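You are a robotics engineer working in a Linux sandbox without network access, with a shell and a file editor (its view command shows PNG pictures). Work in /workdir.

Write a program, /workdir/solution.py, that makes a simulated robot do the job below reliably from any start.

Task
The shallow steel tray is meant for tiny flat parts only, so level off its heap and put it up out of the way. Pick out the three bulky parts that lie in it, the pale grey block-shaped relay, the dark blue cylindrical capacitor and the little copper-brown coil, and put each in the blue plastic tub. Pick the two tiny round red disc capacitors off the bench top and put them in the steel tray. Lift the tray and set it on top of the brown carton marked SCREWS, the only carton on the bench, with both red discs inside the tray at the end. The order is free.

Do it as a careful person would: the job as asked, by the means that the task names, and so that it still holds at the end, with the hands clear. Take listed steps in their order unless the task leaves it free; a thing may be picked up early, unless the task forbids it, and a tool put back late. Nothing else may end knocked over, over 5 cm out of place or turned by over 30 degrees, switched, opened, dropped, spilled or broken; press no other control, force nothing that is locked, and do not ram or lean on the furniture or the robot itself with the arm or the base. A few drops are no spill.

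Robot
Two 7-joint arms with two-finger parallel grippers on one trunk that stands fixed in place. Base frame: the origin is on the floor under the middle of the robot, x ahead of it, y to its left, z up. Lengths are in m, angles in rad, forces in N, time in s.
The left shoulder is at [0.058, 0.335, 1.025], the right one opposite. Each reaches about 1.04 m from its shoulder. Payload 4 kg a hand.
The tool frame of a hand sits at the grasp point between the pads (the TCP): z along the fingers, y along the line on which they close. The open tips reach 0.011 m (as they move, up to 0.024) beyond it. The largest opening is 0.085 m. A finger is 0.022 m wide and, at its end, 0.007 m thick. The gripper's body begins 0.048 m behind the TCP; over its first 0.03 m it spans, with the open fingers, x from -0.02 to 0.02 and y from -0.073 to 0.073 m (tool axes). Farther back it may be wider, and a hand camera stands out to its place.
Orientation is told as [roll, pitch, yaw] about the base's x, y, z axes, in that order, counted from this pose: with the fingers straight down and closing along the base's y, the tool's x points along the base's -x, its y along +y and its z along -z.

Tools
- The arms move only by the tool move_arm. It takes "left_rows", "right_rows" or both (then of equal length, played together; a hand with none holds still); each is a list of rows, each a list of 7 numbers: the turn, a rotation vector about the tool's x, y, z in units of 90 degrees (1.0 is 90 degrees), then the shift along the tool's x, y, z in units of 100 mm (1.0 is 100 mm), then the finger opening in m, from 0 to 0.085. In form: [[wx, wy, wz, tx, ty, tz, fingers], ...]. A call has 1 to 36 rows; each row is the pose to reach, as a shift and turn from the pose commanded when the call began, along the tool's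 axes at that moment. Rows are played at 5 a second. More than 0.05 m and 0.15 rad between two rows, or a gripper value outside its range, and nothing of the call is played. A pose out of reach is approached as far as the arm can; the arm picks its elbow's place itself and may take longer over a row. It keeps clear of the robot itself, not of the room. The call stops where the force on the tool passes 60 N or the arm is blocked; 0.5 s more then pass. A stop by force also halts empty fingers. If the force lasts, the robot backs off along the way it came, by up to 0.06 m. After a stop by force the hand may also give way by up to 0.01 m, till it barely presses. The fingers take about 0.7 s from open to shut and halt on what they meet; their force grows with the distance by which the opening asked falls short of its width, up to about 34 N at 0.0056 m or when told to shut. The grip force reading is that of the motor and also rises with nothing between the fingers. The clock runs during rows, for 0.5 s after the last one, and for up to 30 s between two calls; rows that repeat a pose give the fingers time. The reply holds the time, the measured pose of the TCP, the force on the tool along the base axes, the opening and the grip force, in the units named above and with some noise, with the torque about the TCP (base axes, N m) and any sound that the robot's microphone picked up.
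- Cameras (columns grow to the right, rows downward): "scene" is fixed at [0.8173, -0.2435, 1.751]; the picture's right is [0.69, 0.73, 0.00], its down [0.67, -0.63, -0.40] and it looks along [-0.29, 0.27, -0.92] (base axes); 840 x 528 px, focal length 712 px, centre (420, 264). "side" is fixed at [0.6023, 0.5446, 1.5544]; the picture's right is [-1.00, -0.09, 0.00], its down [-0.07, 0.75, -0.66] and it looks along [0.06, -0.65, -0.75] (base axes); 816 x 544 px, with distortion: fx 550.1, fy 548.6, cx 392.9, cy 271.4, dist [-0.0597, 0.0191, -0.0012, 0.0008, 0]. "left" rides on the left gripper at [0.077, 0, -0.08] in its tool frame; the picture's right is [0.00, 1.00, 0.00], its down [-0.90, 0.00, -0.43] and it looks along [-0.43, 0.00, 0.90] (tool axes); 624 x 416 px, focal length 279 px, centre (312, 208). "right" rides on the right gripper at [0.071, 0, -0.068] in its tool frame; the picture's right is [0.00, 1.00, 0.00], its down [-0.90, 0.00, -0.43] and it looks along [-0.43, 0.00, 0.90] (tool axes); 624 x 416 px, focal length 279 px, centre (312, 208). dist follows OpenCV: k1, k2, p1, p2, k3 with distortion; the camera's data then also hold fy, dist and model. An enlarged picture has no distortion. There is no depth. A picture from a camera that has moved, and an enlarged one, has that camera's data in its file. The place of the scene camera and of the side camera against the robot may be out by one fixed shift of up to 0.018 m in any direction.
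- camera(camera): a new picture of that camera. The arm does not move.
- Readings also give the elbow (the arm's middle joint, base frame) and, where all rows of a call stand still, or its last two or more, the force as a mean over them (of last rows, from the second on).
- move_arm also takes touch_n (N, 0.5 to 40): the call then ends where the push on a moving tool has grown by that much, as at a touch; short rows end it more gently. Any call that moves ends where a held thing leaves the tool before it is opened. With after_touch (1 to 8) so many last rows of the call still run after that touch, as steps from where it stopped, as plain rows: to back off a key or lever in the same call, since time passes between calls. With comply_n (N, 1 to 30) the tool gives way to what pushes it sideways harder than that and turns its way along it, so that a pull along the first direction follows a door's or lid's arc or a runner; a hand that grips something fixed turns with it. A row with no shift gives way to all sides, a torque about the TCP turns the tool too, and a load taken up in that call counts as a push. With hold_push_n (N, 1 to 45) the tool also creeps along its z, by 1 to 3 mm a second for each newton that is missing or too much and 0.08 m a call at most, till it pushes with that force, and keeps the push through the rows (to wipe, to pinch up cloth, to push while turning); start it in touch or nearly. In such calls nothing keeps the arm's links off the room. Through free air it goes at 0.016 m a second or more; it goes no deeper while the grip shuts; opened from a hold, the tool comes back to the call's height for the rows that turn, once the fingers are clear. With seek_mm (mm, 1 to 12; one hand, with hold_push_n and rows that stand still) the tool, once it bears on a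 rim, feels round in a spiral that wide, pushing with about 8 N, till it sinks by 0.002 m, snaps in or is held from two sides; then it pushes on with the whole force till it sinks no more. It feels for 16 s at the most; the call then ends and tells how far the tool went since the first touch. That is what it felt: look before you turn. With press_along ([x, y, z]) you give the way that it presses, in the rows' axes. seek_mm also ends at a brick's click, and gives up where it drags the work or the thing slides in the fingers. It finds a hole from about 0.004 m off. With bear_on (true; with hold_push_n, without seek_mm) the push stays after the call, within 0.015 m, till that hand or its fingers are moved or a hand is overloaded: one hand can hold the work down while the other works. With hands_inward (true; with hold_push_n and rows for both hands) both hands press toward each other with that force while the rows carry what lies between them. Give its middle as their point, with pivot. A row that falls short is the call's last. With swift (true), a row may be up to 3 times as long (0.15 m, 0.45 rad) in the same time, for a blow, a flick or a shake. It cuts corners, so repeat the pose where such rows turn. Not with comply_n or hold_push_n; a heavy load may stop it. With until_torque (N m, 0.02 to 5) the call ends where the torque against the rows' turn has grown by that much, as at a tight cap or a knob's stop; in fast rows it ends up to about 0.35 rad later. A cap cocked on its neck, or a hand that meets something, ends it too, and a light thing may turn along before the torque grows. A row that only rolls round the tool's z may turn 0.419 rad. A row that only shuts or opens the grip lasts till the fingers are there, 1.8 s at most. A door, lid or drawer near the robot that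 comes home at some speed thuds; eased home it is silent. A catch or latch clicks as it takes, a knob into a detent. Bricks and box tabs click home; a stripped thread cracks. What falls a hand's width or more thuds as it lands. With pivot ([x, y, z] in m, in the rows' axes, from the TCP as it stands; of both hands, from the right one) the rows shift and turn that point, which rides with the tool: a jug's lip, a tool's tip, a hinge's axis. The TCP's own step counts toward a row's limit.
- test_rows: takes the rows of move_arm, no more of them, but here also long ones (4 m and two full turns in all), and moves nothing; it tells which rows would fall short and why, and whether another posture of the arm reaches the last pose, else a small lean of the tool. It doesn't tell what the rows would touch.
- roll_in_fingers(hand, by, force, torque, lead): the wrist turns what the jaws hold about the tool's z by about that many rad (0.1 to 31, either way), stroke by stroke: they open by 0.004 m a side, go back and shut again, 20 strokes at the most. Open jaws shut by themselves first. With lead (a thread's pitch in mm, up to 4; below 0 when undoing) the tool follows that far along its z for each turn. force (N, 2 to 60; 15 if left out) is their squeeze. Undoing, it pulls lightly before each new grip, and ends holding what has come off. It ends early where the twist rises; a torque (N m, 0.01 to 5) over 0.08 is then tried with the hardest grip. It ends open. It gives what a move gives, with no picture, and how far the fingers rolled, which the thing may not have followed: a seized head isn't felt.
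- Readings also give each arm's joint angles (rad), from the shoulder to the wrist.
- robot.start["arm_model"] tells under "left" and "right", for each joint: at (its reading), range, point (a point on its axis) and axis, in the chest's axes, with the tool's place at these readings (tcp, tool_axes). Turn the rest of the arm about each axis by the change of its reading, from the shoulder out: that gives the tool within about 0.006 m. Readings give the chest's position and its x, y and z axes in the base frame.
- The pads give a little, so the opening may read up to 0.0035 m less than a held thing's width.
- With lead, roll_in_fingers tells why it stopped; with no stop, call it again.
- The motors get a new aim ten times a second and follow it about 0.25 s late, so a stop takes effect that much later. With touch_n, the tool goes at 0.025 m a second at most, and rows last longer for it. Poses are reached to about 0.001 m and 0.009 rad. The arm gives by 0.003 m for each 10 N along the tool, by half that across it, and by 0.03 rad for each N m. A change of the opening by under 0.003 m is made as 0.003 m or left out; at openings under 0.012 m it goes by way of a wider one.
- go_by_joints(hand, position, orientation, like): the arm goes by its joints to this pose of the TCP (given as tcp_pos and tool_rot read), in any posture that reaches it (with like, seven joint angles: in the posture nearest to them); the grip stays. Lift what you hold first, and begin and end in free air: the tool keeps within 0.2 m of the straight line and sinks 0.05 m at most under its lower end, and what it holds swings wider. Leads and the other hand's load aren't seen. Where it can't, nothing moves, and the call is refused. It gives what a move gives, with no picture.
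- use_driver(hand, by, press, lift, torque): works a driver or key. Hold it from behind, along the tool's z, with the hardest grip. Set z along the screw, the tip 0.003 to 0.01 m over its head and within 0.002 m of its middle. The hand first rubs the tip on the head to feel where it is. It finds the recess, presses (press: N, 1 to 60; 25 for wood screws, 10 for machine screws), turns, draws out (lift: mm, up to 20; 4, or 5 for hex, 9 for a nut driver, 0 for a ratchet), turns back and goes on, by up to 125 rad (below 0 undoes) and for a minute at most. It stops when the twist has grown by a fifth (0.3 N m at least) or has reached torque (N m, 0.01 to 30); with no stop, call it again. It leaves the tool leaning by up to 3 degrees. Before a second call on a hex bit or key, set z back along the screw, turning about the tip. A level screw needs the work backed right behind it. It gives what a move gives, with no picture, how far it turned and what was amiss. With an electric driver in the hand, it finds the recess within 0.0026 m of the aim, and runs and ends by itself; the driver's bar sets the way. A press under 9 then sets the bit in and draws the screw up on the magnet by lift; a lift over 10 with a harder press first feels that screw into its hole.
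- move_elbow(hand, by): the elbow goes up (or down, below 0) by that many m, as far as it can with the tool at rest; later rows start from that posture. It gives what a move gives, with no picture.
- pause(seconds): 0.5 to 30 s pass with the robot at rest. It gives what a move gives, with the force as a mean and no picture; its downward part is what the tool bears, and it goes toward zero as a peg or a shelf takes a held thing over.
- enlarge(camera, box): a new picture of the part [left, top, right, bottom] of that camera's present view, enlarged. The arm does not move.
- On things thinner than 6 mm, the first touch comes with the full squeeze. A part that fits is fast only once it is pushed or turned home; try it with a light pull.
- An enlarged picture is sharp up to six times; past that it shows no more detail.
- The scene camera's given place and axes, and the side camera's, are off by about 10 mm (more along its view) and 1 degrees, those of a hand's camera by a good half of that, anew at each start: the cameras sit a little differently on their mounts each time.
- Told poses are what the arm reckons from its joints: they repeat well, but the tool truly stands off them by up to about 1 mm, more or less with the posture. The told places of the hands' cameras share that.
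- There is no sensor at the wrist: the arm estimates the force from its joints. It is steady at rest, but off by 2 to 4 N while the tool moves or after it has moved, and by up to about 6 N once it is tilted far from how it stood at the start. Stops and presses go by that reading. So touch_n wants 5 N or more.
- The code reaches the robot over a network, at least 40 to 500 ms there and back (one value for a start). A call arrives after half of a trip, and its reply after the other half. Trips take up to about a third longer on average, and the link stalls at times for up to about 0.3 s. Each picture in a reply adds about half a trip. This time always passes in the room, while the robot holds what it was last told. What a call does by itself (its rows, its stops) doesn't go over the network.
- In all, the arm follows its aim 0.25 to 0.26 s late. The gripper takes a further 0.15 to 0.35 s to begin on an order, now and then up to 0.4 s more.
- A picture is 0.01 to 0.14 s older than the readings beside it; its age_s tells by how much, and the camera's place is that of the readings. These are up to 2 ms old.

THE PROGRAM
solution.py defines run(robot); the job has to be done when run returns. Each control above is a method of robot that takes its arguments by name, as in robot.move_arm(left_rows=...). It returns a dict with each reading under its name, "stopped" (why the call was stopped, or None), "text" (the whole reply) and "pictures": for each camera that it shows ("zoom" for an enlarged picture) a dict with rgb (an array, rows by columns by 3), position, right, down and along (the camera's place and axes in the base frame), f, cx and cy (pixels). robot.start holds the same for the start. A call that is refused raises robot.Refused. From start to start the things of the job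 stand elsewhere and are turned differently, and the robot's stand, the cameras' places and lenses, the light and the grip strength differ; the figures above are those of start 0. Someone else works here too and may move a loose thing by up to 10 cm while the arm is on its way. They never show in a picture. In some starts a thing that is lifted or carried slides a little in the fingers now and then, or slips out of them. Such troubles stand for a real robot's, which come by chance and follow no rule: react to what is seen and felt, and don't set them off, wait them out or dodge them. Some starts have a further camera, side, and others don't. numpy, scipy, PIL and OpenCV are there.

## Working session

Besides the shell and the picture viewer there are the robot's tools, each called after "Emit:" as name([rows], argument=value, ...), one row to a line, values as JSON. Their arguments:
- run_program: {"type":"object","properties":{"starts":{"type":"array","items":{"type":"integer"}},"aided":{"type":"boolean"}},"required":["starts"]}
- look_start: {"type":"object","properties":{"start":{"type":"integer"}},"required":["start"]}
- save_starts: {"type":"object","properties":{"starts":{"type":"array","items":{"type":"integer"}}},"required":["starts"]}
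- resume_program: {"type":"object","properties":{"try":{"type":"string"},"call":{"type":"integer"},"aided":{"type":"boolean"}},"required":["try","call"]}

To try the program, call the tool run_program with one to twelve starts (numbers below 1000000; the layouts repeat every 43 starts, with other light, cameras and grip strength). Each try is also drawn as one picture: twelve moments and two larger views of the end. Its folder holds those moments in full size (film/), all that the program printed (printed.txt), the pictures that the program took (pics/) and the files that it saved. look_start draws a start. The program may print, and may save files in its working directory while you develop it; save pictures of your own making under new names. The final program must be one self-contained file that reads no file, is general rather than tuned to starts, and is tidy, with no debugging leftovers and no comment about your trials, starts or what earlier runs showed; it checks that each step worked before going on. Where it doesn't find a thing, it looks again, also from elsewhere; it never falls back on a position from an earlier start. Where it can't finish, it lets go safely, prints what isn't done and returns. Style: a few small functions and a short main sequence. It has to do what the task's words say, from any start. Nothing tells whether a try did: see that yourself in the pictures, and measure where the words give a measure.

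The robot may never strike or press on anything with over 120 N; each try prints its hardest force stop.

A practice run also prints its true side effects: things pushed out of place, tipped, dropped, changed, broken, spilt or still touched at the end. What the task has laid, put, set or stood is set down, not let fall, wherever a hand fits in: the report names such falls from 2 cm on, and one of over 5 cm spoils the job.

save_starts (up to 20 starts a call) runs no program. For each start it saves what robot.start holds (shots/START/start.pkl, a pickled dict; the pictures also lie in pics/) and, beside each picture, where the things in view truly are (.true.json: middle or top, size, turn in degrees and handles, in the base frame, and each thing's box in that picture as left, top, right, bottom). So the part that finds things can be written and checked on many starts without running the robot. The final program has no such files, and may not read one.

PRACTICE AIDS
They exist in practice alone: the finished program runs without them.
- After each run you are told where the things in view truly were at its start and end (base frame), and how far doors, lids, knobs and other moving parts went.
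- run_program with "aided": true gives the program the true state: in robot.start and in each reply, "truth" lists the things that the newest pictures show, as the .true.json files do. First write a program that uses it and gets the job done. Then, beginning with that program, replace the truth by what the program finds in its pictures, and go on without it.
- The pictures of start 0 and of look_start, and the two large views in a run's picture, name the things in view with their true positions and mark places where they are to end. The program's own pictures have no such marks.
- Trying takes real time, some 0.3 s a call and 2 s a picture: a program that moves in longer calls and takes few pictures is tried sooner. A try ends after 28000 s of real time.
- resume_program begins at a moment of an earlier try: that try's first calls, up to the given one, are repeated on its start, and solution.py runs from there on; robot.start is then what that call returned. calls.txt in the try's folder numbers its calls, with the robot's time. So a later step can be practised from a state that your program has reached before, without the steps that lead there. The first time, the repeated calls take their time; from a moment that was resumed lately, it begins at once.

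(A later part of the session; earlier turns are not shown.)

```bash
cd /workdir && cat src/a_geom.py src/b_vision.py
```

```text
"""Move the tray's bulky parts to the tub, put the two red discs in the tray, set it on the carton.

Everything is found with the hand cameras, which are first calibrated against the bench top.
Poses are 4x4 matrices in the base frame; lengths are in m and angles in rad.
"""
import itertools
import warnings
from dataclasses import dataclass, replace

import cv2
import numpy as np
from scipy.optimize import least_squares
from scipy.spatial import ConvexHull
from scipy.spatial.transform import Rotation

UP = np.array([0.0, 0.0, 1.0])
WRIST, REACH = 0.3095, 0.722    # TCP to wrist, and farthest wrist from the shoulder
MOST_SPIN = np.radians(128)     # of the camera's side, away from straight outward
HALF_PAD, WIDE = 0.011, 0.085
HOVER = 0.06                    # the last look is taken this far back from a grip
HIGH, LOW = 0.15, 0.09          # heights of travel above the bench: over the carton, over the rest
BENCH_GUESS = 0.76              # only aims the first pictures; the height is then measured
THIN_LITTER, LITTER = 0.0025, 0.0065    # the heights of resistors and wires, and of screws
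ATTEMPTS = 7
FELL_SHORT = "the arm fell short"

# Survey pictures: aim x, aim y (mirrored for the right hand), distance, spin and lean in degrees.
SURVEY = [(0.72, 0.22, 0.34, -110, 10), (0.72, 0.10, 0.28, -55, 15), (0.74, 0.05, 0.36, 0, 25),
          (0.74, 0.30, 0.36, 0, 25), (0.68, 0.25, 0.30, 55, 15), (0.74, 0.20, 0.34, 105, 10)]


@dataclass(frozen=True)
class Shape:
    """How a kind of thing looks; a tone is log(R/G), log(G/B), log brightness against the bench."""
    name: str
    size: tuple         # length, width, height
    outline: float      # the height at which its outline shows from above
    tone: tuple
    spread: tuple       # how far its tone may stray
    least_score: float
    zoom: float = 1.0   # of the close looks
    bite: float = 0.0   # the height at which the pads are centred on it
    wall: float = 0.0   # thickness of wall and floor, if it is hollow

    @property
    def bulky(self):
        return self.size[0] > 0.05


TRAY = Shape("tray", (.130, .090, .020), .019, (-.08, -.12, 0), (.07, .07, 9), .8, 1, .011, .004)
TUB = Shape("tub", (.130, .070, .040), .040, (-.28, -.62, 0), (.2, .25, 9), .8, wall=.005)
CARTON = Shape("carton", (.190, .150, .090), .090, (.09, .15, .25), (.06, .07, .5), .65)
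RELAY = Shape("relay", (.028, .020, .022), .022, (-.07, -.17, .5), (.05, .05, .25), .8, 1.6, .009)
COIL = Shape("coil", (.016, .011, .011), .006, (.40, .21, 0), (.17, .17, 9), .8, 1.6, .005)
CAPACITOR = Shape("capacitor", (.030, .014, .014), .007, (-.10, -.60, -.3), (.08, .2, .5), .8, 1.6, .006)
DISC = Shape("disc", (.009, .009, .004), .003, (.78, 0, 0), (.27, .2, 9), .9, 3, .0007)


@dataclass(frozen=True)
class Thing:
    """A thing as it was seen: the middle of its foot and the heading of its length."""
    shape: Shape
    foot: np.ndarray
    yaw: float = 0.0
    score: float = 0.0

    @property
    def pose(self):
        return frame(self.foot, Rotation.from_euler("z", self.yaw))

    @property
    def floor(self):
        """The middle of the surface on which other things lie in it or on it."""
        return self.foot + (self.shape.wall or self.shape.size[2]) * UP

    def covers(self, points, margin=0.0):
        """Which of the points are within its footprint, grown by the margin."""
        local = np.abs(apply(np.linalg.inv(self.pose), points))
        return (local[..., :2] < np.array(self.shape.size[:2]) / 2 + margin).all(-1)

    def takes(self, shape, points):
        """At which of the points a thing of that shape would be well in it or on it."""
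        return self.covers(points, -shape.size[1] / 4)


# ---------------------------------------------------------------- geometry

def frame(position, rotation):
    """Poses from positions and rotations, one or many."""
    matrix = rotation.as_matrix()
    poses = np.zeros(matrix.shape[:-2] + (4, 4))
    poses[..., :3, :3], poses[..., :3, 3], poses[..., 3, 3] = matrix, position, 1
    return poses


def attitude(heading, lean=0.0, roll=0.0):
    """Fingers down, with the camera's side toward the heading and the fingers leaning that way."""
    angles = np.broadcast_arrays(heading, -lean, roll + np.pi)
    return Rotation.from_euler("ZYX", np.stack(angles, -1))


def apply(poses, points):
    if poses.ndim == 2:
        return points @ poses[:3, :3].T + poses[:3, 3]
    return points @ poses[:, :3, :3].transpose(0, 2, 1) + poses[:, None, :3, 3]


def shifted(poses, offset):
    poses = poses.copy()
    poses[..., :3, 3] += offset
    return poses


def backed(poses, distance):
    return shifted(poses, -np.asarray(distance)[..., None] * poses[..., :3, 2])


def wrap(angle, period=2 * np.pi):
    return (angle + period / 2) % period - period / 2


def plane(centre, half, cell):
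    """A level square grid of points; its rows run along x and its columns along y."""
    steps = np.arange(-round(half / cell), round(half / cell) + 1) * cell
    return centre + np.stack(np.broadcast_arrays(steps[:, None], steps, 0.0), -1)


def combinations(*choices):
    return np.array(list(itertools.product(*choices))).T


def block(low, high, spacing):
    """Points that fill a box."""
    counts = np.ceil(np.abs(np.subtract(high, low)) / spacing).astype(int) + 1
    return combinations(*map(np.linspace, low, high, counts)).T


def tip(opening):
    """How far the finger tips reach beyond the TCP."""
    return np.sqrt(0.0572 ** 2 - (opening / 2 - 0.005) ** 2) - 0.0332


def fingers(opening):
    """Points on the fingers, as a list of convex pieces from the pads back to the links."""
    inner, end = opening / 2, tip(opening)
    boxes = [((-.011, inner, end), (.011, inner + .007, end - .004), .002),
             ((-.011, inner, end - .004), (.011, inner + .007, end - .036), .007),
             ((-.007, inner + .008, end - .006), (.007, inner + .013, end - .036), .007),
             ((-.012, inner + .010, end - .039), (.012, inner + .021, end - .042), .011),
             ((-.014, inner + .005, end - .044), (.014, inner + .031, end - .05), .01),
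             ((-.020, 0, -.045), (.020, max(.062, inner + .031), -.07), .02)]
    return [block(*box) * (1, side, 1) for box in boxes for side in (-1, 1)]


def gripper(opening):
    """Points on the fingers, the gripper's body and its camera."""
    return np.vstack([*fingers(opening), block((-.04, -.04, -.095), (.093, .04, -.08), .027)])


# ---------------------------------------------------------------- seeing

def tones(rgb):
    red, green, blue = np.log(rgb.astype(np.float32) + 8).transpose(2, 0, 1)
    return np.dstack([red - green, green - blue, (red + green + blue) / 3])


def camera_pose(picture):
    axes = np.column_stack([picture[axis] for axis in ("right", "down", "along")])
    return frame(picture["position"], Rotation.from_matrix(axes))


def blur(image, sigma):
    return cv2.GaussianBlur(image, (0, 0), sigma)


class View:
    """A hand camera's picture; hidden lists the convex pieces of the hand and its load."""

    def __init__(self, picture, head, hidden):
        self.rgb, self.focal = picture["rgb"], picture["f"]
        self.centre = np.array([picture["cx"], picture["cy"]]) - 0.5
        self.head, self.hidden = head, hidden
        self.camera = self.told = camera_pose(picture)
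        self.tone = None

    def corrected(self, error):
        """The camera's true pose, given the shift and turn of its mount."""
        mount = frame(error[:3], Rotation.from_rotvec(error[3:6]))
        return self.head @ mount @ np.linalg.inv(self.head) @ self.told

    def develop(self, error, bench_tone):
        """Apply the calibration and blank out what the hand hides."""
        self.camera = self.corrected(error)
        mask = np.zeros(self.rgb.shape[:2], np.uint8)
        for points in self.hidden:
            hull = cv2.convexHull(self.pixels(points).astype(np.int32))
            cv2.fillConvexPoly(mask, hull, 1)
            cv2.polylines(mask, [hull], True, 1, int(self.focal / 25))
        self.tone = blur(tones(self.rgb) - np.float32(bench_tone), 0.6)
        self.tone[mask > 0] = np.nan
        return self

    def pixels(self, points):
        local = apply(np.linalg.inv(self.camera), points)
        return self.focal * local[..., :2] / np.maximum(local[..., 2:], 0.01) + self.centre

    def sample(self, grid):
        """The tones at a grid of points; NaN where the picture doesn't show them."""
        return cv2.remap(self.tone, self.pixels(grid).astype(np.float32), None,
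                         cv2.INTER_LINEAR, borderValue=[np.nan] * 3)


def matched_rays(views):
    """For each feature that two views share: their indices, and its ray in either camera."""
    sift = cv2.SIFT_create(2000, contrastThreshold=0.015, enable_precise_upscale=True)
    features = [sift.detectAndCompute(cv2.cvtColor(view.rgb, cv2.COLOR_RGB2GRAY), None)
                for view in views]
    pairs, rays = [], []
    for pair in itertools.combinations(range(len(views)), 2):
        for best, second in cv2.BFMatcher().knnMatch(*(features[i][1] for i in pair), k=2):
            if best.distance < 0.8 * second.distance:
                pairs.append(pair)
                rays.append([[*(features[i][0][k].pt - views[i].centre) / views[i].focal, 1]
                             for i, k in zip(pair, (best.queryIdx, best.trainIdx))])
    return np.array(pairs), np.array(rays)


def fit_mount(views):
    """The error of the camera's mount and points on the bench top, or None if the views don't agree."""
    pairs, rays = matched_rays(views)

    def sights(error, chosen):
        cameras = np.array([view.corrected(error) for view in views])[pairs[chosen]]
        return cameras[..., :3, 3], np.einsum("nkab,nkb->nka", cameras[..., :3, :3], rays[chosen])

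    def crossings(error, chosen=slice(None)):
        origin, ray = sights(error, chosen)
        normal, base = np.cross(ray[:, 0], ray[:, 1]), origin[:, 1] - origin[:, 0]
        area = np.linalg.norm(normal, axis=1)
        depth = (np.cross(base, ray[:, 1]) * normal).sum(1) / area ** 2
        return (base * normal).sum(1) / area, origin[:, 0, 2] + depth * ray[:, 0, 2]

    def on_bench(error):
        origin, ray = sights(error, likely)
        return origin + ray * ((error[6] - origin[..., 2]) / ray[..., 2])[..., None]

    gap, height = crossings(np.zeros(6))
    likely = (abs(gap) < 0.025) & (abs(height - BENCH_GUESS) < 0.15)
    rough = least_squares(lambda error: crossings(error, likely)[0] * 1000, np.zeros(6),
                          loss="cauchy", f_scale=0.5, x_scale=0.01, bounds=(-0.04, 0.04)).x
    gap, height = crossings(rough)
    likely &= abs(gap) < 0.0015
    bench = max(height[likely], key=lambda z: (abs(height[likely] - z) < 0.002).sum(), default=0)
    likely &= abs(height - bench) < 0.003
    if likely.sum() < 60:
        return None
    fit = least_squares(lambda error: np.diff(on_bench(error)[..., :2], axis=1).ravel() * 1000,
                        [*rough, bench], loss="cauchy", f_scale=0.4, x_scale=0.01)
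    return (fit.x[:6], on_bench(fit.x)[:, 0]) if np.median(abs(fit.fun)) < 0.5 else None


def bench_tone(views, error, points):
    """The usual tone of the bench top round those of its points that lie straight ahead."""
    points = points[np.argsort(abs(points[:, 1]))[:len(points) // 4]]
    patches = points[:, None] + block((-0.008, -0.008, 0), (0.008, 0.008, 0), 0.004)
    return np.nanmedian([view.develop(error, 0).sample(patches) for view in views], (0, 1, 2))


def finger_offset(view, tool, opening):
    """How far from their reckoned place the picture shows the plain faces of the two finger tips."""
    edges = np.linalg.norm(np.gradient(blur(tones(view.rgb), 1.5), axis=(0, 1)), axis=(0, 3)) ** 0.5
    offsets = block((-0.003, -0.003, 0), (0.003, 0.003, 0), 0.0001) @ tool[:3, :3].T

    def strength(*corners):
        points = block(*corners, 0.0007) + (HALF_PAD, opening / 2, tip(opening) - 0.003)
        points = apply(tool, np.vstack([points, points * (1, -1, 1)])) + offsets[:, None]
        return cv2.remap(edges, np.float32(view.pixels(points)), None, cv2.INTER_LINEAR).mean(1)

    sides = sum(strength((0, y, -.001), (0, y, -.006)) for y in (.0018, .0067))
    end, face = strength((0, .0005, 0), (0, .006, 0)), strength((0, .003, -.001), (0, .0055, -.005))
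    return offsets[(sides + 2 * end - 3 * face).argmax()]


def evidence(views, shape, grid, cell):
    """Over all views: how like the shape each point is coloured, and the tone's steps in x, y."""
    reach = max(1, round(0.0007 / cell))
    layers = []
    for view in views:
        tone = view.sample(grid)
        likeness = np.exp(-(((tone - shape.tone) / shape.spread) ** 2).sum(-1) / 2)
        steps = [np.roll(tone, reach, axis) - np.roll(tone, -reach, axis) for axis in (0, 1)]
        layers.append(np.dstack([likeness, *steps]).astype(np.float32))
    seen = np.isfinite(layers).sum(0)
    return np.float32(np.nansum(layers, 0) / (0.75 * seen + 0.25 * len(views)))


def outline_scores(layers, yaw, length, width):
    """How well a rectangle of this size (in cells) fits at each cell, by colour and by edges."""
    size = layers.shape[:2]
    turn = cv2.getRotationMatrix2D(((size[0] - 1) / 2,) * 2, -np.degrees(yaw), 1)
    layers = cv2.warpAffine(layers, turn, size)

    def mean(image, rows, columns):
        return cv2.blur(image, (int(columns) // 2 * 2 + 1, int(rows) // 2 * 2 + 1))

    def edges(steps, rows, columns, axis, span):
        strength = np.linalg.norm(mean(steps, rows, columns), axis=-1)
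        strength /= strength + 0.2
        return sum(np.roll(strength, side * round(span / 2), axis) for side in (-1, 1))

    rim = 0.25 * width + 2
    share = length * width / ((length + rim) * (width + rim))
    inside = mean(layers[..., 0], length, width)
    around = (mean(layers[..., 0], length + rim, width + rim) - share * inside) / (1 - share)
    along = np.float32(np.cos(yaw)) * layers[..., 1:4] + np.float32(np.sin(yaw)) * layers[..., 4:]
    across = np.float32(np.cos(yaw)) * layers[..., 4:] - np.float32(np.sin(yaw)) * layers[..., 1:4]
    sides = edges(along, 1, 0.7 * width, 0, length) + edges(across, 0.8 * length, 1, 1, width)
    return cv2.warpAffine(inside - around + sides / 4, turn, size, flags=cv2.WARP_INVERSE_MAP | 1)


def anywhere(points):
    return np.ones(points.shape[:-1], bool)


def outside(things, margin):
    """A test for points that none of the things covers."""
    return lambda points: anywhere(points) & ~np.any([t.covers(points, margin) for t in things], 0)


def best_fit(views, shape, centre, radius, cell, yaws, allowed=anywhere):
    length, width, _ = shape.size
    grid = plane(centre, radius + 0.8 * length, cell)
    layers = evidence(views, shape, grid + shape.outline * UP, cell)
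    barred = (np.linalg.norm(grid - centre, axis=-1) > radius) | ~allowed(grid)
    fits = []
    for yaw in yaws:
        scores = outline_scores(layers, yaw, length / cell, width / cell)
        scores[barred] = -1
        fits.append(Thing(shape, grid.reshape(-1, 3)[scores.argmax()], yaw, scores.max()))
    return max(fits, key=lambda thing: thing.score)


def locate(views, shape, centre, radius, allowed=anywhere, sure=1.0):
    """The best match for the shape standing at the centre's height within the radius, or None."""
    cell = min(shape.size[1] / 9, 0.002)
    turns = 1 if shape is DISC else 45 if shape.bulky else 12
    rough = best_fit(views, shape, centre, radius, cell, np.arange(turns) * np.pi / turns, allowed)
    yaws = rough.yaw + np.linspace(-1, 1, min(turns, 13)) * np.pi / turns
    fine = best_fit(views, shape, rough.foot, 2.5 * cell, cell / 4, yaws, allowed)
    return fine if fine.score > sure * shape.least_score else None


def matches(views, shape, centre, radius, allowed, seen, sure=1.0):
    """Matches for the shape, best first; each is added to those seen, which are left out."""
    def unseen(points):
        return allowed(points) & outside([t for t in seen if t.shape is shape], 0.008)(points)

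    while thing := locate(views, shape, centre, radius, unseen, sure):
        seen.append(thing)
        yield thing


def is_round(views, disc):
    """Whether the red patch is a disc of the right size, and not a switch or a wire."""
    cell = 0.0004
    red = evidence(views, DISC, plane(disc.foot + DISC.outline * UP, 0.011, cell), cell)[..., 0] > 0.3
    if red.sum() < 100:
        return False
    narrow, wide = 4 * cell * np.sqrt(np.linalg.eigvalsh(np.cov(np.nonzero(red))))
    return 0.0075 < narrow and wide < 0.0125 and wide < 1.35 * narrow


def lead_heading(views, disc):
    """The way that a disc's two bright wire leads point."""
    cell, headings = 0.0002, np.radians(np.arange(0, 360, 2))[:, None]
    grid = plane(disc.foot + 0.002 * UP, 0.015, cell)
    blue = [view.sample(grid) @ np.float32([-1 / 3, -2 / 3, 1]) for view in views]
    thin = np.nanmean([cv2.morphologyEx(blur(image, 0.8), cv2.MORPH_TOPHAT, np.ones((7, 7)))
                       for image in blue], 0)
    thin = np.sqrt(np.nan_to_num(thin, posinf=0, neginf=0).clip(0))
    out = np.linspace(0.0055, 0.012, 20)
    support = 1.0
    for side in (-1, 1):
        lead = (out + 1j * side * (0.001 + 0.075 * out)) * np.exp(1j * headings) / cell
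        columns, rows = (np.float32(part + len(grid) // 2) for part in (lead.imag, lead.real))
        support = support * cv2.remap(thin, columns, rows, cv2.INTER_LINEAR).mean(1)
    return headings[support.argmax(), 0]


def relief(views, grid):
    """How high the bulky things stand above the grid, by stereo."""
    heights, costs = np.arange(0, 0.05, 0.002), []
    for height in heights:
        samples = [view.sample(grid + height * UP) for view in views]
        gaps = [first - second for first, second in itertools.combinations(samples, 2)]
        gap = np.nanmean([abs(gap - np.nanmedian(gap[::4, ::4], (0, 1))).sum(-1) for gap in gaps], 0)
        costs.append(blur(np.nan_to_num(gap, nan=np.nanmedian(gap)), 1.5))
    costs = np.array(costs)
    costs[1:] = 1.25 * costs[1:] + np.median(costs[0]) * (0.2 + 15 * heights[1:, None, None])
    tall = cv2.morphologyEx(np.float32(heights[costs.argmin(0)]), cv2.MORPH_OPEN, np.ones((7, 7)))
    return tall * (tall > LITTER)


def litter(views, disc, grid):
    """Where small things lie round the disc: their edges are crisp, the bench's marks soft or tiny."""
    samples = [view.sample(grid + 0.0015 * UP) for view in views]
    detail = [blur(np.linalg.norm(tone - blur(tone, 1.5), axis=-1), 1.5) for tone in samples]
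    ahead, aside, _ = np.moveaxis(apply(np.linalg.inv(disc.pose), grid), -1, 0)
    own = (np.hypot(ahead, aside) < 0.0066) | (abs(ahead - 0.007) < 0.007) & (abs(aside) < 0.0042)
    _, labels, stats, _ = cv2.connectedComponentsWithStats(np.uint8((np.nanmean(detail, 0) > 0.04) & ~own))
    areas = stats[labels, cv2.CC_STAT_AREA] * np.linalg.norm(grid[1, 0] - grid[0, 0]) ** 2
    return cv2.erode(np.uint8((labels > 0) & (areas > 0.000009)), np.ones((3, 3))) > 0
```

```bash
cd /workdir && cat src/c_arm.py src/d_plan.py
```

```text
# ---------------------------------------------------------------- moving

class Arm:
    """One arm with its gripper and its hand camera."""

    def __init__(self, robot, side):
        self.robot, self.side, self.reading = robot, side, robot.start
        self.sign = 1 if side == "left" else -1
        self.shoulder = np.add(robot.start["chest position"], (0.058, 0.335 * self.sign, 0))
        self.mount = np.linalg.inv(self.pose) @ camera_pose(robot.start["pictures"][side])
        self.calibration = None     # the mount's error and the bench's tone
        self.bench = BENCH_GUESS
        self.opening = WIDE
        self.load = None
        self.left_at = None         # where the last load was let go or lost

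    @property
    def pose(self):
        turn = Rotation.from_euler("xyz", self.reading[f"{self.side}_tool_rot"])
        return frame(self.reading[f"{self.side}_tcp_pos"], turn * Rotation.from_euler("y", np.pi))

    @property
    def width(self):
        return self.reading[f"{self.side}_grip_width"]

    def holds(self, grip):
        gone = "left the tool" in (self.reading["stopped"] or "")
        return not gone and grip.squeeze + 0.0012 < self.width < grip.width + 0.014

    def bearing(self, points):
        return np.arctan2(points[..., 1] - self.shoulder[1], points[..., 0] - self.shoulder[0])

    def wrist(self, poses):
        return poses[..., :3, 3] - WRIST * poses[..., :3, 2] - self.shoulder

    def reaches(self, poses):
        heading = np.arctan2(poses[..., 1, 0], poses[..., 0, 0])
        spin = wrap(heading - self.bearing(poses[..., :3, 3]))
        return (np.linalg.norm(self.wrist(poses), axis=-1) < REACH) & (abs(spin) < MOST_SPIN)

    def drawn_in(self, pose):
        """The pose, moved toward the shoulder if it is out of reach."""
        wrist = self.wrist(pose)
        allowed = np.sqrt((REACH + 0.006) ** 2 - wrist[2] ** 2) / np.hypot(*wrist[:2])
        return shifted(pose, min(allowed - 1, 0) * wrist * (1, 1, 0))

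    def unfold(self, pose):
        """A pose as place, lean and spin, which can be blended without overwinding the wrist."""
        axis = np.cross(pose[:3, 2], UP)
        lean = axis / np.sinc(np.arccos(min(-pose[2, 2], 1)) / np.pi)
        x, y, _ = Rotation.from_rotvec(-lean).apply(pose[:3, 0])
        middle = self.bearing(pose[:3, 3]) - 0.4 * self.sign
        return np.r_[pose[:3, 3], lean, middle + wrap(np.arctan2(y, x) - middle)]

    def go(self, *waypoints, step=0.04, rest=2, **guard):
        """Move through the waypoints; returns why the move was stopped, or None."""
        path = []
        for start, end in itertools.pairwise(map(self.unfold, [self.pose, *waypoints])):
            count = max(np.linalg.norm((end - start)[:3]) / step,
                        np.linalg.norm((end - start)[3:]) / (3 * max(step, 0.01)))
            path += list(np.linspace(start, end, int(count) + 2)[1:])
        path = np.array(path + path[-1:] * rest)
        poses = frame(path[:, :3], Rotation.from_rotvec(path[:, 3:6]) * attitude(path[:, 6]))
        for chunk in np.array_split(poses, len(poses) // 36 + 1):
            moves = np.linalg.inv(self.pose) @ chunk
            turns = Rotation.from_matrix(moves[:, :3, :3]).as_rotvec() / (np.pi / 2)
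            rows = np.column_stack([turns, moves[:, :3, 3] * 10, np.full(len(chunk), self.opening)])
            self.reading = self.robot.move_arm(**{f"{self.side}_rows": rows.tolist()}, **guard)
            if self.load and not self.holds(self.load.grip):
                self.forget_load()
                return "the load is gone"
            if self.reading["stopped"]:
                return self.reading["stopped"]
            if np.linalg.norm(self.unfold(self.pose) - self.unfold(chunk[-1])) > 0.03:
                return FELL_SHORT
        return None

    def travel(self, target, height=HIGH, opening=None):
        """Go up, across with the TCP at least this high above the bench, and down to the target."""
        up, over = (self.drawn_in(shifted(pose, max(self.bench + height - pose[2, 3], 0) * UP))
                    for pose in (self.pose, target))
        if self.load or opening in (None, self.opening):
            return self.go(up, over, self.drawn_in(target), step=0.02 if self.load else 0.04)
        self.go(up, rest=0)
        self.opening = opening
        return self.go(over, rest=3) or self.go(self.drawn_in(target))

    def park(self):
        self.travel(frame((0.42, 0.45 * self.sign, self.bench + 0.3), attitude(0.0)), opening=WIDE)

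    def set_fingers(self, opening):
        self.opening = opening
        self.go(self.pose, rest=4)

    def touch_down(self, pose, force=5):
        """Go gently along the fingers till they meet something; returns how far above the pose."""
        self.go(backed(pose, 0.006), step=0.005, rest=0, touch_n=force + 3)
        self.go(backed(pose, -0.006), step=0.0015, rest=0, touch_n=force)
        return self.pose[2, 3] - pose[2, 3]

    def take(self, thing, grip, pose):
        """Feel for the floor beside the thing, grip it and lift it a little; let go if that fails."""
        if self.touch_down(pose) < 0.006:
            self.go(backed(self.pose, -0.0005 if thing.shape is DISC else thing.shape.bite / 4))
            self.set_fingers(grip.squeeze)
            if self.holds(grip):
                self.load = Load(thing, grip, self.pose)
                self.go(self.drawn_in(shifted(self.pose, 0.015 * UP)), step=0.005)
        if not self.load:
            self.let_go(grip.width + grip.slack)

    def forget_load(self):
        if self.load:
            self.left_at, self.load = apply(self.pose, self.load.points.mean(0)), None

    def let_go(self, opening):
        self.forget_load()
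        self.set_fingers(opening)
        self.go(backed(self.pose, 0.045), step=0.015, rest=0)

    def put_back(self):
        """Return the load, if there is one, to where it was taken from."""
        if load := self.load:
            self.travel(backed(load.taken, HOVER))
            self.touch_down(load.taken)
            self.let_go(load.release)

    def viewpoint(self, point, distance, spin=0.0, lean=0.445):
        """The pose that puts the camera this far from the point; by default right above it."""
        bearing = self.bearing(point)
        pose = frame(point, attitude(bearing, lean) * Rotation.from_euler("z", -spin))
        camera = pose @ self.mount
        return shifted(pose, point - camera[:3, 3] - distance * camera[:3, 2])

    def look(self, point=None, zoom=1, masked=True):
        """A picture from where the hand is, enlarged round the point."""
        pose = self.pose
        head = pose @ self.mount
        if zoom == 1:
            picture = self.robot.camera(camera=self.side)["pictures"][self.side]
        else:
            whole = View(self.robot.start["pictures"][self.side], head, [])
            whole.camera, size = head, np.array(whole.rgb.shape[1::-1])
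            middle = whole.pixels(point).clip(size / zoom / 2, size - size / zoom / 2)
            box = np.r_[middle - size / zoom / 2, middle + size / zoom / 2].astype(int).tolist()
            picture = self.robot.enlarge(camera=self.side, box=box)["pictures"]["zoom"]
        pieces = fingers(self.width) + ([self.load.points] if self.load else [])
        view = View(picture, head, [apply(pose, piece) for piece in pieces if masked])
        return view.develop(*self.calibration) if self.calibration else view

    def look_past_fingers(self, point, zoom):
        """A picture for exact aiming: its camera is placed by the finger tips that it shows."""
        view = self.look(point, zoom, masked=False)
        view.camera = shifted(view.camera, -finger_offset(view, self.pose, self.width))
        return view

    def overlook(self, point, zoom):
        """Three pictures from above the point; a held tray stays level and off to the side."""
        above, spread = self.viewpoint(point, 0.26), 0.025
        if self.load and self.load.thing.shape is TRAY:
            offset = (point - self.pose[:3, 3]) * (1, 1, 0) + 0.05 * UP
            above, spread = shifted(self.pose, offset), 0.07
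        views = []
        for offset in ((0, -1, 0), (0, 1, 0), (-1.8, 0, 0)):
            self.travel(shifted(above, spread * np.array(offset)), opening=WIDE)
            views.append(self.look(point, zoom))
        return views

    def survey(self, nearer=0.0):
        """Wide pictures of this arm's side of the bench, from several sides."""
        views = []
        for x, y, distance, spin, lean in SURVEY:
            point = np.array([x - nearer, y * self.sign, self.bench])
            self.travel(self.viewpoint(point, distance, *np.radians([spin * self.sign, lean])),
                        opening=WIDE)
            views.append(self.look())
        return views

    def calibrate(self):
        """Survey the bench till the camera's mount and the bench's height are known."""
        views = []
        for nearer in (0, 0.03, -0.03):
            views += self.survey(nearer)
            if result := fit_mount(views):
                error, points = result
                self.calibration, self.bench = (error, bench_tone(views, error, points)), points[0, 2]
                return [view.develop(*self.calibration) for view in views]
        return []


# ---------------------------------------------------------------- choosing poses

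@dataclass(frozen=True)
class Grip:
    """A way to take a thing: the spot between the pads and their heading, in the thing's frame."""
    spot: tuple
    heading: float
    width: float
    slack: float = 0.010    # the fingers come down this much wider
    squeeze: float = 0.0    # the opening asked for to hold it
    cost: float = 0.0
    leans: tuple = (0, 45)  # least and most lean, most skew and most roll, in degrees
    skew: int = 10
    roll: int = 10

    def tilts(self):
        """Every allowed flip, skew, lean and roll of the hand."""
        leans = np.arange(self.leans[0], self.leans[1] + 1, 2.5)
        return np.radians(combinations((0, 180), range(-self.skew, self.skew + 1, 5),
                                       {*leans, *-leans}, range(-self.roll, self.roll + 1, 5)))


ENDWISE = np.pi / 2
GRIPS = {
    RELAY: [Grip((0, 0), 0, .020), Grip((0, 0), ENDWISE, .028, cost=.2)],
    COIL: [Grip((0, 0), 0, .0115), Grip((0, 0), 0, .0115, .005, cost=.2),
           Grip((0, 0), ENDWISE, .018, .018, cost=1.5)],
    CAPACITOR: [Grip((0, 0), 0, .0145), Grip((0, 0), 0, .0145, .005, cost=.2),
                Grip((0, 0), ENDWISE, .033, .018, cost=1.5)],
    DISC: [Grip((x, 0), 0, .009, slack, .006, cost + 250 * abs(x), skew=15, roll=0)
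           for x in (-.001, 0, .001) for slack, cost in ((.0065, 0), (.004, .15))]
    + [Grip((.004, 0), ENDWISE, .0165, slack, .012, cost, (0, 30), skew=5, roll=0)
       for slack, cost in ((.0075, .6), (.0045, .8))],
    TRAY: [Grip((x, y), 0, .003, .014, cost=12 * abs(x), skew=0, roll=0)
           for x in (-.03, -.015, 0, .015, .03) for y in (-.043, .043)]
    + [Grip((x, y), ENDWISE, .003, .014, cost=.4 + 12 * abs(y), skew=0, roll=0)
       for x in (-.063, .063) for y in (-.015, 0, .015)],
}


@dataclass(frozen=True)
class Load:
    """What a hand holds: the thing as it lay, the grip, and the tool's pose as it was taken."""
    thing: Thing
    grip: Grip
    taken: np.ndarray

    @property
    def points(self):
        """Points on the thing, in the tool's frame."""
        length, width, height = self.thing.shape.size
        box = block((-length / 2, -width / 2, 0), (length / 2, width / 2, height), length / 8)
        return apply(np.linalg.inv(self.taken) @ self.thing.pose, box)

    @property
    def release(self):
        return self.grip.width + 0.007


def distance_to(mask, cell):
    return cv2.distanceTransform(np.uint8(~mask), cv2.DIST_L2, 5) * cell


class Terrain:
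    """How crowded the space above a spot is, in layers that are thinnest near the floor."""
    CELL, HALF, HEIGHT, LAYERS = 0.001, 0.13, 0.1, 60

    def __init__(self, centre, things, views=(), target=None):
        self.centre, grid = centre, plane(centre, self.HALF, self.CELL)
        top, gap = np.zeros(grid.shape[:2]), 1.0
        if target:
            top = relief(views, plane(target.foot, self.HALF, self.CELL)) + target.foot[2]
            top[target.covers(grid, 0.006 if target.shape.bulky else 0.002)] = 0
        if target and target.shape is DISC:
            fine = plane(target.foot, self.HALF, self.CELL / 3)
            gap = distance_to(litter(views, target, fine), self.CELL / 3)[::3, ::3]
        for thing in sorted(things, key=lambda thing: thing.foot[2]):
            top[thing.covers(grid)] = thing.foot[2] + thing.shape.size[2]
            top[thing.covers(grid, -thing.shape.wall)] = thing.floor[2]
        self.crowding = np.zeros((self.LAYERS + 1, *top.shape))
        for layer in range(self.LAYERS):
            height = self.HEIGHT * (layer / self.LAYERS) ** 2
            solid = top > centre[2] + max(height, 0.002)
            room = distance_to(solid, self.CELL) - distance_to(~solid, self.CELL)
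            self.crowding[layer] = 3 * (1 - room / (0.0045 + height / 20)).clip(0, 3) ** 2
            for litter_height, weight in ((THIN_LITTER, 4), (LITTER, 0.5)):
                room = np.hypot(gap, max(height - litter_height, 0))
                self.crowding[layer] += weight * (1 - room / 0.003).clip(0) ** 2

    def cost(self, points):
        x, y, z = np.moveaxis(points - self.centre, -1, 0)
        index = np.array([np.sqrt(abs(z) / self.HEIGHT) * self.LAYERS,
                          (x + self.HALF) / self.CELL + 0.5, (y + self.HALF) / self.CELL + 0.5])
        cells = np.ravel_multi_index(index.astype(int), self.crowding.shape, mode="clip")
        return self.crowding.take(cells).max(-1, initial=0)


def cheapest(arm, terrain, poses, costs, points, failed):
    """Slide the poses down to the floor; the cost and pose of the best that is in reach and new."""
    corners = points[ConvexHull(points).vertices]
    lowest = (poses[:, 2, :3] @ corners.T).min(1) + poses[:, 2, 3]
    poses = backed(poses, (lowest - terrain.centre[2]) / poses[:, 2, 2])
    for pose in failed:
        difference = (poses - pose)[:, :3] * (1, 3, 1, 70)
        costs = costs + 0.8 * np.exp(-(difference ** 2).sum((1, 2)))
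    order = np.argsort(costs)
    order = order[arm.reaches(poses[order])]
    least, best = np.inf, None
    for chunk in np.array_split(order, len(order) // 500 + 1):
        for some in (points[:0], points[::23], points):
            totals = costs[chunk] + terrain.cost(apply(poses[chunk], some))
            chunk, totals = chunk[totals < least], totals[totals < least]
        if len(chunk):
            least, best = totals.min(), poses[chunk[totals.argmin()]]
    return least, best


def plan_pick(arm, terrain, thing, failed, least_lean=0.0):
    """The pose and grip of the clearest way to take the thing."""
    plans = []
    for grip in GRIPS[thing.shape]:
        flip, skew, lean, roll = grip.tilts()
        poses = frame(apply(thing.pose, np.r_[grip.spot, thing.shape.bite]),
                      attitude(thing.yaw + grip.heading + flip + skew, lean, roll))
        from_corner = np.minimum(thing.shape.bite / 2 / np.sin(abs(lean) + 1e-6), HALF_PAD)
        poses = shifted(poses, np.copysign(HALF_PAD - from_corner, lean)[:, None] * poses[:, :3, 0])
        costs = (grip.cost + 2 * (abs(lean) - 0.3) ** 2 + 0.1 * (lean < 0) + 10 * skew ** 2
                 + 12 * roll ** 2 + 30 * (least_lean - lean).clip(0) * (least_lean > 0))
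        points = np.vstack([gripper(grip.width + grip.slack), *fingers(grip.width)[:4]])
        plans.append((*cheapest(arm, terrain, poses, costs, points, failed), grip))
    return min(plans, key=lambda plan: plan[0])[1:]


def plan_put(arm, terrain, container, spots, failed):
    """The clearest pose that sets the load on one of the spots (x, y, cost) of the container."""
    load = arm.load
    _, lean, roll = Rotation.from_matrix(load.taken[:3, :3] * (1, -1, -1)).as_euler("ZYX")
    tilts = [0] if load.thing.shape is TRAY else [-20, -10, 0, 10, 20]
    heading, more_lean, more_roll = np.radians(combinations(range(0, 360, 10), tilts, tilts))
    heading += container.yaw
    poses = frame(container.floor + load.thing.shape.size[2] / 2 * UP,
                  attitude(heading, more_lean - lean, more_roll + roll))
    poses = shifted(poses, -poses[:, :3, :3] @ load.points.mean(0))
    costs = 2 * (more_lean ** 2 + more_roll ** 2) + 0.03 * wrap(heading - arm.bearing(container.foot)) ** 2
    poses = np.vstack([shifted(poses, container.pose[:3, :2] @ spot[:2]) for spot in spots])
    costs = np.concatenate([costs + spot[2] for spot in spots])
    way_in = [load.points - (0, 0, back) for back in (0, 0.015, 0.03)]
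    return cheapest(arm, terrain, poses, costs, np.vstack([gripper(load.release), *way_in]), failed)[1]


def free_spots(container, contents):
    """Spots (x, y, cost) in the container: the tub is filled from its ends, others from the middle."""
    if container.shape is TUB:
        x, y = combinations(np.linspace(-.048, .048, 33), np.linspace(-.012, .012, 5))
        return np.column_stack([x, y, 20 * (.048 - abs(x)) * (len(contents) < 2)])
    x, y = combinations(np.linspace(-.03, .03, 5), (-.015, 0, .015))
    points = apply(container.pose, np.column_stack([x, y, 0 * x]))
    return np.column_stack([x, y, 15 * np.hypot(x, y) + ~outside(contents, 0.018)(points)])
```

```bash
cd /workdir && cat src/e_job.py src/z_dev.py build.sh sm.sh dl.sh
```

```text
# ---------------------------------------------------------------- the job

PARTS = (RELAY, COIL, CAPACITOR)
MAY_HOLD = {TUB: PARTS, TRAY: (*PARTS, DISC, DISC), CARTON: (TRAY,)}


class Scene:
    """What is known about the bench, and the ways of looking at it with the arm in use."""

    def __init__(self, robot):
        self.left, self.right = Arm(robot, "left"), Arm(robot, "right")
        self.arm = self.left
        self.known = {}         # the latest sight of each kind of thing
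        self.contents = {container: [] for container in MAY_HOLD}
        self.first_survey, self.last_survey = {}, {}
        self.followed_up = []   # the matches in the last survey that have had a close look

    def fixtures(self, but=None):
        return [thing for shape, thing in self.known.items() if shape.bulky and shape is not but]

    def grounded(self, thing):
        """The thing, standing on whatever is under it."""
        under = [box.floor[2] for box in self.fixtures(thing.shape) if box.covers(thing.foot)
                 and (not thing.shape.bulky or thing.shape in MAY_HOLD[box.shape])]
        return replace(thing, foot=np.r_[thing.foot[:2], max(under, default=self.arm.bench)])

    def use(self, arm):
        """Change to this arm, and calibrate its camera if it is new to the job."""
        if arm is not self.arm:
            self.arm.park()
            self.arm = arm
        if not arm.calibration:
            self.first_survey[arm] = self.last_survey[arm] = arm.calibrate()
        return arm.calibration is not None

    def candidates(self, shape, allowed):
        """Where to look for a thing: where it last was, then by the last survey, then by a new one."""
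        arm = self.arm
        if shape in self.known:
            yield self.known[shape]
        for fresh in (False, True):
            areas = [(np.array([0.75, 0.15 * arm.sign, arm.bench]), 0.42)]
            if fresh:
                self.last_survey[arm], self.followed_up = arm.survey(), []
                areas += [(box.floor, 0.12) for box in self.fixtures() if shape is not CARTON
                          and box.shape is CARTON]
            for centre, radius in areas:
                found = matches(self.last_survey[arm], shape, centre, radius, allowed,
                                self.followed_up, sure=0.6)
                yield from itertools.islice(found, 7 if shape is DISC else 3 if fresh else 1)

    def is_genuine(self, thing, views):
        """False for look-alikes: red things that aren't discs, and parts never seen in the tray."""
        if thing.shape is DISC:
            return is_round(views, thing)
        if thing.shape.bulky or any(box.covers(thing.foot) for box in self.fixtures(CARTON)):
            return True
        return not locate(self.first_survey[self.arm], thing.shape, thing.foot, 0.005, sure=0.6)

    def find(self, shape, allowed=anywhere):
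        """The thing as seen from close above, and those views; (None, None) if it is nowhere."""
        for guess in self.candidates(shape, allowed):
            point = self.grounded(guess).foot
            views = self.arm.overlook(point, shape.zoom)
            found = matches(views, shape, point, min(0.2 / shape.zoom - 0.03, 0.13), allowed, [])
            for thing in itertools.islice(found, 3):
                if self.is_genuine(thing, views):
                    yaw = lead_heading(views, thing) if shape is DISC else thing.yaw
                    self.known[shape] = self.grounded(replace(thing, yaw=yaw))
                    return self.known[shape], views
        return None, None

    def look_into(self, container, views):
        """Note what lies in or on the container."""
        box, found = self.known[container], []
        for shape in MAY_HOLD[container]:
            free = outside(found, 0.003)
            thing = locate(views, shape, box.floor, 0.08, lambda p: box.takes(shape, p) & free(p),
                           sure=0.78 if container is TUB else 1)
            found += [thing] if thing else []
        self.contents[container] = found

    def count(self, shape, container):
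        """How many things of the shape a new look shows in the container."""
        if container is CARTON and not self.arm.load:   # a tray on top would hide too much of it
            views = self.arm.overlook(self.known[CARTON].foot, CARTON.zoom)
        elif not (views := self.find(container)[1]):
            return 0
        self.look_into(container, views)
        return sum(thing.shape is shape for thing in self.contents[container])


def confirm(arm, thing):
    """One more look from where the hand is: the thing as it lies now, or None if it has moved."""
    shape = thing.shape
    views = [arm.look(thing.foot, shape.zoom)]
    if shape.bulky:
        here = best_fit(views, shape, thing.foot, 0.005, 0.002, [thing.yaw])
        rival = best_fit(views, shape, thing.foot, 0.11, 0.002, thing.yaw + np.linspace(-.6, .6, 9))
        return thing if here.score > max(0.25, rival.score - 0.25) else None
    seen = locate(views, shape, thing.foot, 0.02, sure=0.8)
    if seen and np.linalg.norm(seen.foot - thing.foot) < 0.004:
        if shape is DISC or abs(wrap(seen.yaw - thing.yaw, np.pi)) < 0.2:
            return replace(thing, foot=seen.foot)
    return None


def plan_among_neighbours(scene, thing, views, failed):
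    """A pose and a grip for the thing that keep clear of all that the views show."""
    arm, least_lean = scene.arm, 0.0
    tray = scene.known[TRAY]
    if thing.shape is TRAY:
        far = np.linalg.norm((scene.known[CARTON].foot - arm.shoulder)[:2])
        least_lean = np.arcsin(np.clip((far - 0.68) / WRIST, 0, 0.6))
    elif tray.covers(thing.foot, 0.1) and (tray := locate(views, TRAY, tray.foot, 0.11)):
        scene.known[TRAY] = tray
        scene.look_into(TRAY, views)
    thing = scene.grounded(thing)
    others = scene.fixtures(thing.shape)
    others += [part for part in scene.contents[TRAY]
               if thing.shape is TRAY or not part.covers(thing.foot)]
    terrain = Terrain(thing.foot + thing.shape.wall * UP, others, views, thing)
    return plan_pick(arm, terrain, thing, failed, least_lean)


def pick(scene, thing, views, failed):
    """Try once to take the thing; returns whether it is held."""
    arm = scene.arm
    pose, grip = plan_among_neighbours(scene, thing, views, failed)
    if pose is None:
        return False
    failed.append(pose)
    arm.travel(backed(pose, HOVER), opening=grip.width + grip.slack)
    if seen := confirm(arm, thing):
        arm.take(scene.grounded(seen), grip, shifted(pose, seen.foot - thing.foot))
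    return arm.load is not None


def set_down(scene, box, failed, trusted):
    """Try once to set the load down; it is let go only on the container's floor."""
    arm, shape, contents = scene.arm, scene.arm.load.thing.shape, scene.contents[box.shape]
    terrain = Terrain(box.floor, scene.fixtures(shape) + contents)
    pose = plan_put(arm, terrain, box, free_spots(box, contents), failed)
    if pose is None:
        return
    way = np.linspace(arm.pose[:3, 3], pose[:3, 3], 20)
    past_carton = scene.known[CARTON].covers(way, 0.07).any()
    arm.travel(backed(pose, HOVER), HIGH if past_carton else LOW)
    if arm.load and (trusted or confirm(arm, box)):
        above = arm.touch_down(pose, 9 if shape is TRAY else 5)
        if not -0.005 < above < 0.012 * (1 + len(failed)):
            failed.append(pose)
        elif arm.load and (trusted or confirm(arm, box)):
            arm.let_go(arm.load.release)


def put(scene, container):
    """Set the load down in the container, looking for that again if it seems to have moved."""
    arm, load, failed, trusted = scene.arm, scene.arm.load, [], False
    for _ in range(4):
        box = scene.known[container]
        if arm.load:
            set_down(scene, box, failed, trusted)
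        if arm.load:
            scene.count(load.thing.shape, container)
            trusted = np.linalg.norm(scene.known[container].foot - box.foot) < 0.01
    arm.put_back()
    scene.known[load.thing.shape] = replace(load.thing, foot=arm.left_at)


def deliver(scene, shape, container, wanted=1):
    """Bring things of the shape to the container till that many are seen in it."""
    failed, misses, there = [], 0, 0
    for _ in range(ATTEMPTS * wanted):
        thing, views = scene.find(shape, lambda points: ~scene.known[container].takes(shape, points))
        if thing:
            if not pick(scene, thing, views, failed):
                continue
            put(scene, container)
            failed.clear()
        before, there = there, scene.count(shape, container)
        misses += thing is None
        if there >= wanted or misses == 2:
            break
        if there > before:
            scene.known.pop(shape, None)
    return there >= wanted


def work(scene, todo):
    """Do the steps, striking each off the list once it is seen to be done."""
    if not (scene.use(scene.right) and all(scene.find(shape)[0] for shape in (CARTON, TUB, TRAY))):
        return
    for shape in PARTS:
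        scene.known[shape] = Thing(shape, scene.known[TRAY].floor)
        if deliver(scene, shape, TUB):
            todo.remove(f"{shape.name} in the tub")
    if scene.use(scene.left):
        deliver(scene, DISC, TRAY, 2)
    scene.use(scene.right)
    if deliver(scene, TRAY, CARTON):
        todo.remove("tray on the carton")
    if scene.count(DISC, TRAY) == 2 or deliver(scene, DISC, TRAY, 2):
        todo.remove("both discs in the tray")


def run(robot):
    warnings.simplefilter("ignore", RuntimeWarning)     # unseen points are NaN on purpose
    scene = Scene(robot)
    todo = [f"{shape.name} in the tub" for shape in PARTS]
    todo += ["both discs in the tray", "tray on the carton"]
    try:
        work(scene, todo)
    except robot.Refused as reason:
        print("The robot refused a call:", reason)
    scene.arm.put_back()
    scene.arm.park()
    print("Not done: " + ", ".join(todo) if todo else "All done.")


# ======== development hooks
import pickle, time, traceback
_LOG={'views':[],'locate':[]}; _f=open('dev.txt','w'); _S={}
def _p(*a):
    print(*a,file=_f,flush=True)
NAMES={TRAY:'parts tray',TUB:'blue parts tub',CARTON:'spares box',RELAY:'relay',COIL:'choke coil',CAPACITOR:'capacitor',DISC:'disc capacitor'}
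def _true(T,shape):
    o=[]
    for t in T:
        if t['name']==NAMES[shape] and (shape is not DISC or t['size'][0]>.0165):
            a=np.radians(t['yaw']); k={COIL:.004,CAPACITOR:.004,DISC:-.004}.get(shape,0)
            o.append((np.array(t['centre'])+k*np.array([np.cos(a),np.sin(a),0]),a+(np.pi/2 if shape in(CARTON,RELAY) else 0)))
    return o
def _err(f,T):
    s='%s %.2f @(%.3f %.3f %.3f %.0f)'%(f.shape.name,f.score,*f.foot,np.degrees(f.yaw)); o=_true(T,f.shape)
    if o:
        c,a=min(o,key=lambda o:np.linalg.norm(o[0][:2]-f.foot[:2]))
        s+=' err(%.1f %.1f %.0f)'%(*(f.foot-c)[:2]*1000,np.degrees(wrap(f.yaw-a,np.pi)))
    return s
class _R:
    def __init__(s,r): s.r=r; s.start=r.start; s.Refused=r.Refused; s.n=0; s.t=0; s.truth=[]
    def __getattr__(s,k):
        def f(**kw):
            o=getattr(s.r,k)(**kw); s.n+=1; s.t=o.get('time_s',s.t); s.truth=o.get('truth',[])
            if k=='move_arm':
                x=[l[:110] for l in o['text'].split('\n') if not l.startswith(('left_','right_','chest','time_s','left joints','right joints')) and 'changed by as much' not in l and l.strip()]
                if x: _p('      !!',s.n,x)
            return o
        return f
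_look=Arm.look
def _look2(self,*a,**k):
    v=_look(self,*a,**k); v.id=len(_LOG['views']); v.truth=_S['r'].truth; v.side=self.side
    _LOG['views'].append(dict(png=cv2.imencode('.png',v.rgb)[1],focal=v.focal,centre=v.centre,head=v.head,told=v.told,hidden=v.hidden,truth=v.truth,side=v.side,call=_S['r'].n)); return v
Arm.look=_look2
_locate=locate
def locate(views,shape,centre,radius,allowed=anywhere,sure=1.0):
    f=_locate(views,shape,centre,radius,allowed,-9); ok=f.score>sure*shape.least_score
    _LOG['locate'].append(([v.id for v in views],shape.name,centre,radius,sure,f.foot,f.yaw,f.score))
    _p('    v%d+%d r%.2f'%(views[0].id,len(views),radius),'  ' if ok else 'no',_err(f,[t for v in views for t in v.truth])); return f if ok else None
def _wrap(owner,name,fmt):
    g=getattr(owner,name) if owner else globals()[name]
    def f(*a,**k):
        t=time.process_time(); o=g(*a,**k); _p('[%d %.0fs]'%(_S['r'].n,_S['r'].t),name,fmt(o,*a,**k),'cpu %.1f'%(time.process_time()-t)); return o
    setattr(owner,name,f) if owner else globals().__setitem__(name,f)
def _ps(p):
    if p is None: return 'None'
    h,l,r=Rotation.from_matrix(p[:3,:3]*(1,-1,-1)).as_euler('ZYX',degrees=True); return '(%.3f %.3f %.3f) h%.0f l%.0f r%.0f'%(*p[:3,3],h,-l,r)
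_wrap(None,'fit_mount',lambda o,*a:o and (np.round(o[0]*1000,1).tolist(),len(o[1]),round(float(o[1][0,2]),4)))
_ch=cheapest
def cheapest(*a):
    o=_ch(*a); _S['c']=o[0]; _S['m']=min(_S.get('m',99),o[0]); return o
_wrap(None,'plan_pick',lambda o,*a:'%s cost %.2f %s w%.4f+%.4f spot %s'%(a[2].shape.name,_S.pop('m'),_ps(o[0]),o[1].width,o[1].slack,o[1].spot))
_wrap(None,'plan_put',lambda o,*a:'cost %.2f %s'%(_S.pop('m'),_ps(o)))
_wrap(None,'is_round',lambda o,*a:o or 'no')
_wrap(None,'lead_heading',lambda o,v,d:_err(replace(d,yaw=o),[t for w in v for t in w.truth]))
_wrap(Arm,'touch_down',lambda o,s,*a:'%.1f mm F%s'%(o*1000,s.reading[s.side+'_force']))
_wrap(Arm,'set_fingers',lambda o,s,w:'%.4f -> %.4f f%.0f'%(w,s.width,s.reading[s.side+'_grip_force']))
_wrap(None,'pick',lambda o,s,t,*a:t.shape.name+(' HELD %.4f'%s.arm.width if o else ' FAILED'))
_bf=best_fit
def best_fit(*a):
    o=_bf(*a); _S['bf']=_S.get('bf',[])[-1:]+[o.score]; return o
_wrap(None,'confirm',lambda o,arm,t:'%s %s %.2f %.2f'%(t.shape.name,'MOVED' if o is None else np.round((o.foot-t.foot)[:2]*1000,1),*_S['bf']))
_wrap(Arm,'survey',lambda o,*a:'')
_wrap(Scene,'count',lambda o,s,sh,c:'%s in %s: %d'%(sh.name,c.name,o))
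_wrap(None,'deliver',lambda o,s,sh,*a:'%s %s ========'%(sh.name,o))
_fl=Arm.forget_load
def _fl2(s):
    if s.load and not s.holds(s.load.grip): _p('      !! LOST',s.load.thing.shape.name,_S['r'].n,_ps(s.pose),s.width)
    _fl(s)
Arm.forget_load=_fl2
_ji=Scene.__init__
def _ji2(s,r): _ji(s,r); _S['job']=s
Scene.__init__=_ji2
_run=run
def run(robot):
    _S['r']=_R(robot); t=time.time()
    try: _run(_S['r'])
    except Exception: _p(traceback.format_exc()); print(traceback.format_exc())
    j=_S['job']; _LOG['cal']={a.side:(a.calibration,getattr(a,'bench',None)) for a in(j.left,j.right)}
    _p('real',round(time.time()-t),'pics',len(_LOG['views'])); pickle.dump(_LOG,open('log.pkl','wb'))
#!/bin/bash
cd /workdir; if [ "$1" = final ]; then cat src/[a-e]_*.py > solution.py; else cat src/[a-e]_*.py src/z_dev.py > solution.py; fi; python3 -m py_compile solution.py && wc -l solution.py
#!/bin/bash
# summary of runs: ./sm.sh 013 014 ...
for r in "$@"; do for d in /workdir/runs/${r}_*; do echo "== $(basename $d) $(tail -1 $d/dev.txt) $(tail -1 $d/printed.txt)"; grep -E 'FAILED|MOVED|!!|False|Traceback|Error|None' $d/dev.txt | cut -c1-140; done; done
#!/bin/bash
# disc log of a run
awk '/deliver capacitor/{f=1} f' /workdir/runs/$1/dev.txt | grep -E 'lead_heading|plan_pick disc|touch_down|set_fingers 0.00[0-9]|set_fingers 0.0120|LOST|pick disc|confirm disc|!! [0-9]+ ..(left|right)' | sed -E 's/ cpu .*//; s/^\[([0-9]+) [0-9]+s\]/\1/; s/lead_heading disc //; s/[0-9]+ plan_pick disc cost/|/; s/[0-9]+ touch_down/| T/; s/[0-9]+ set_fingers/|/; s/[0-9]+ confirm disc (.*) [0-9.]+ [0-9.]+/| \1/; s/[0-9]+ pick disc/|/; s/ +!! LOST disc [0-9]+ .*\) .* /| LOST /; s/ r-?0 / /; s/ mm F\[.*, .*, (.*)\]/ F\1/; s/0\.0/./g; s/ 0\.76[0-9]//; s/ 0\.759//; s/spot \((.*), 0\)/s\1/' | awk '/@/{printf "\n"}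 {printf "%s ",$0} END{print ""}' | cut -c1-230
```

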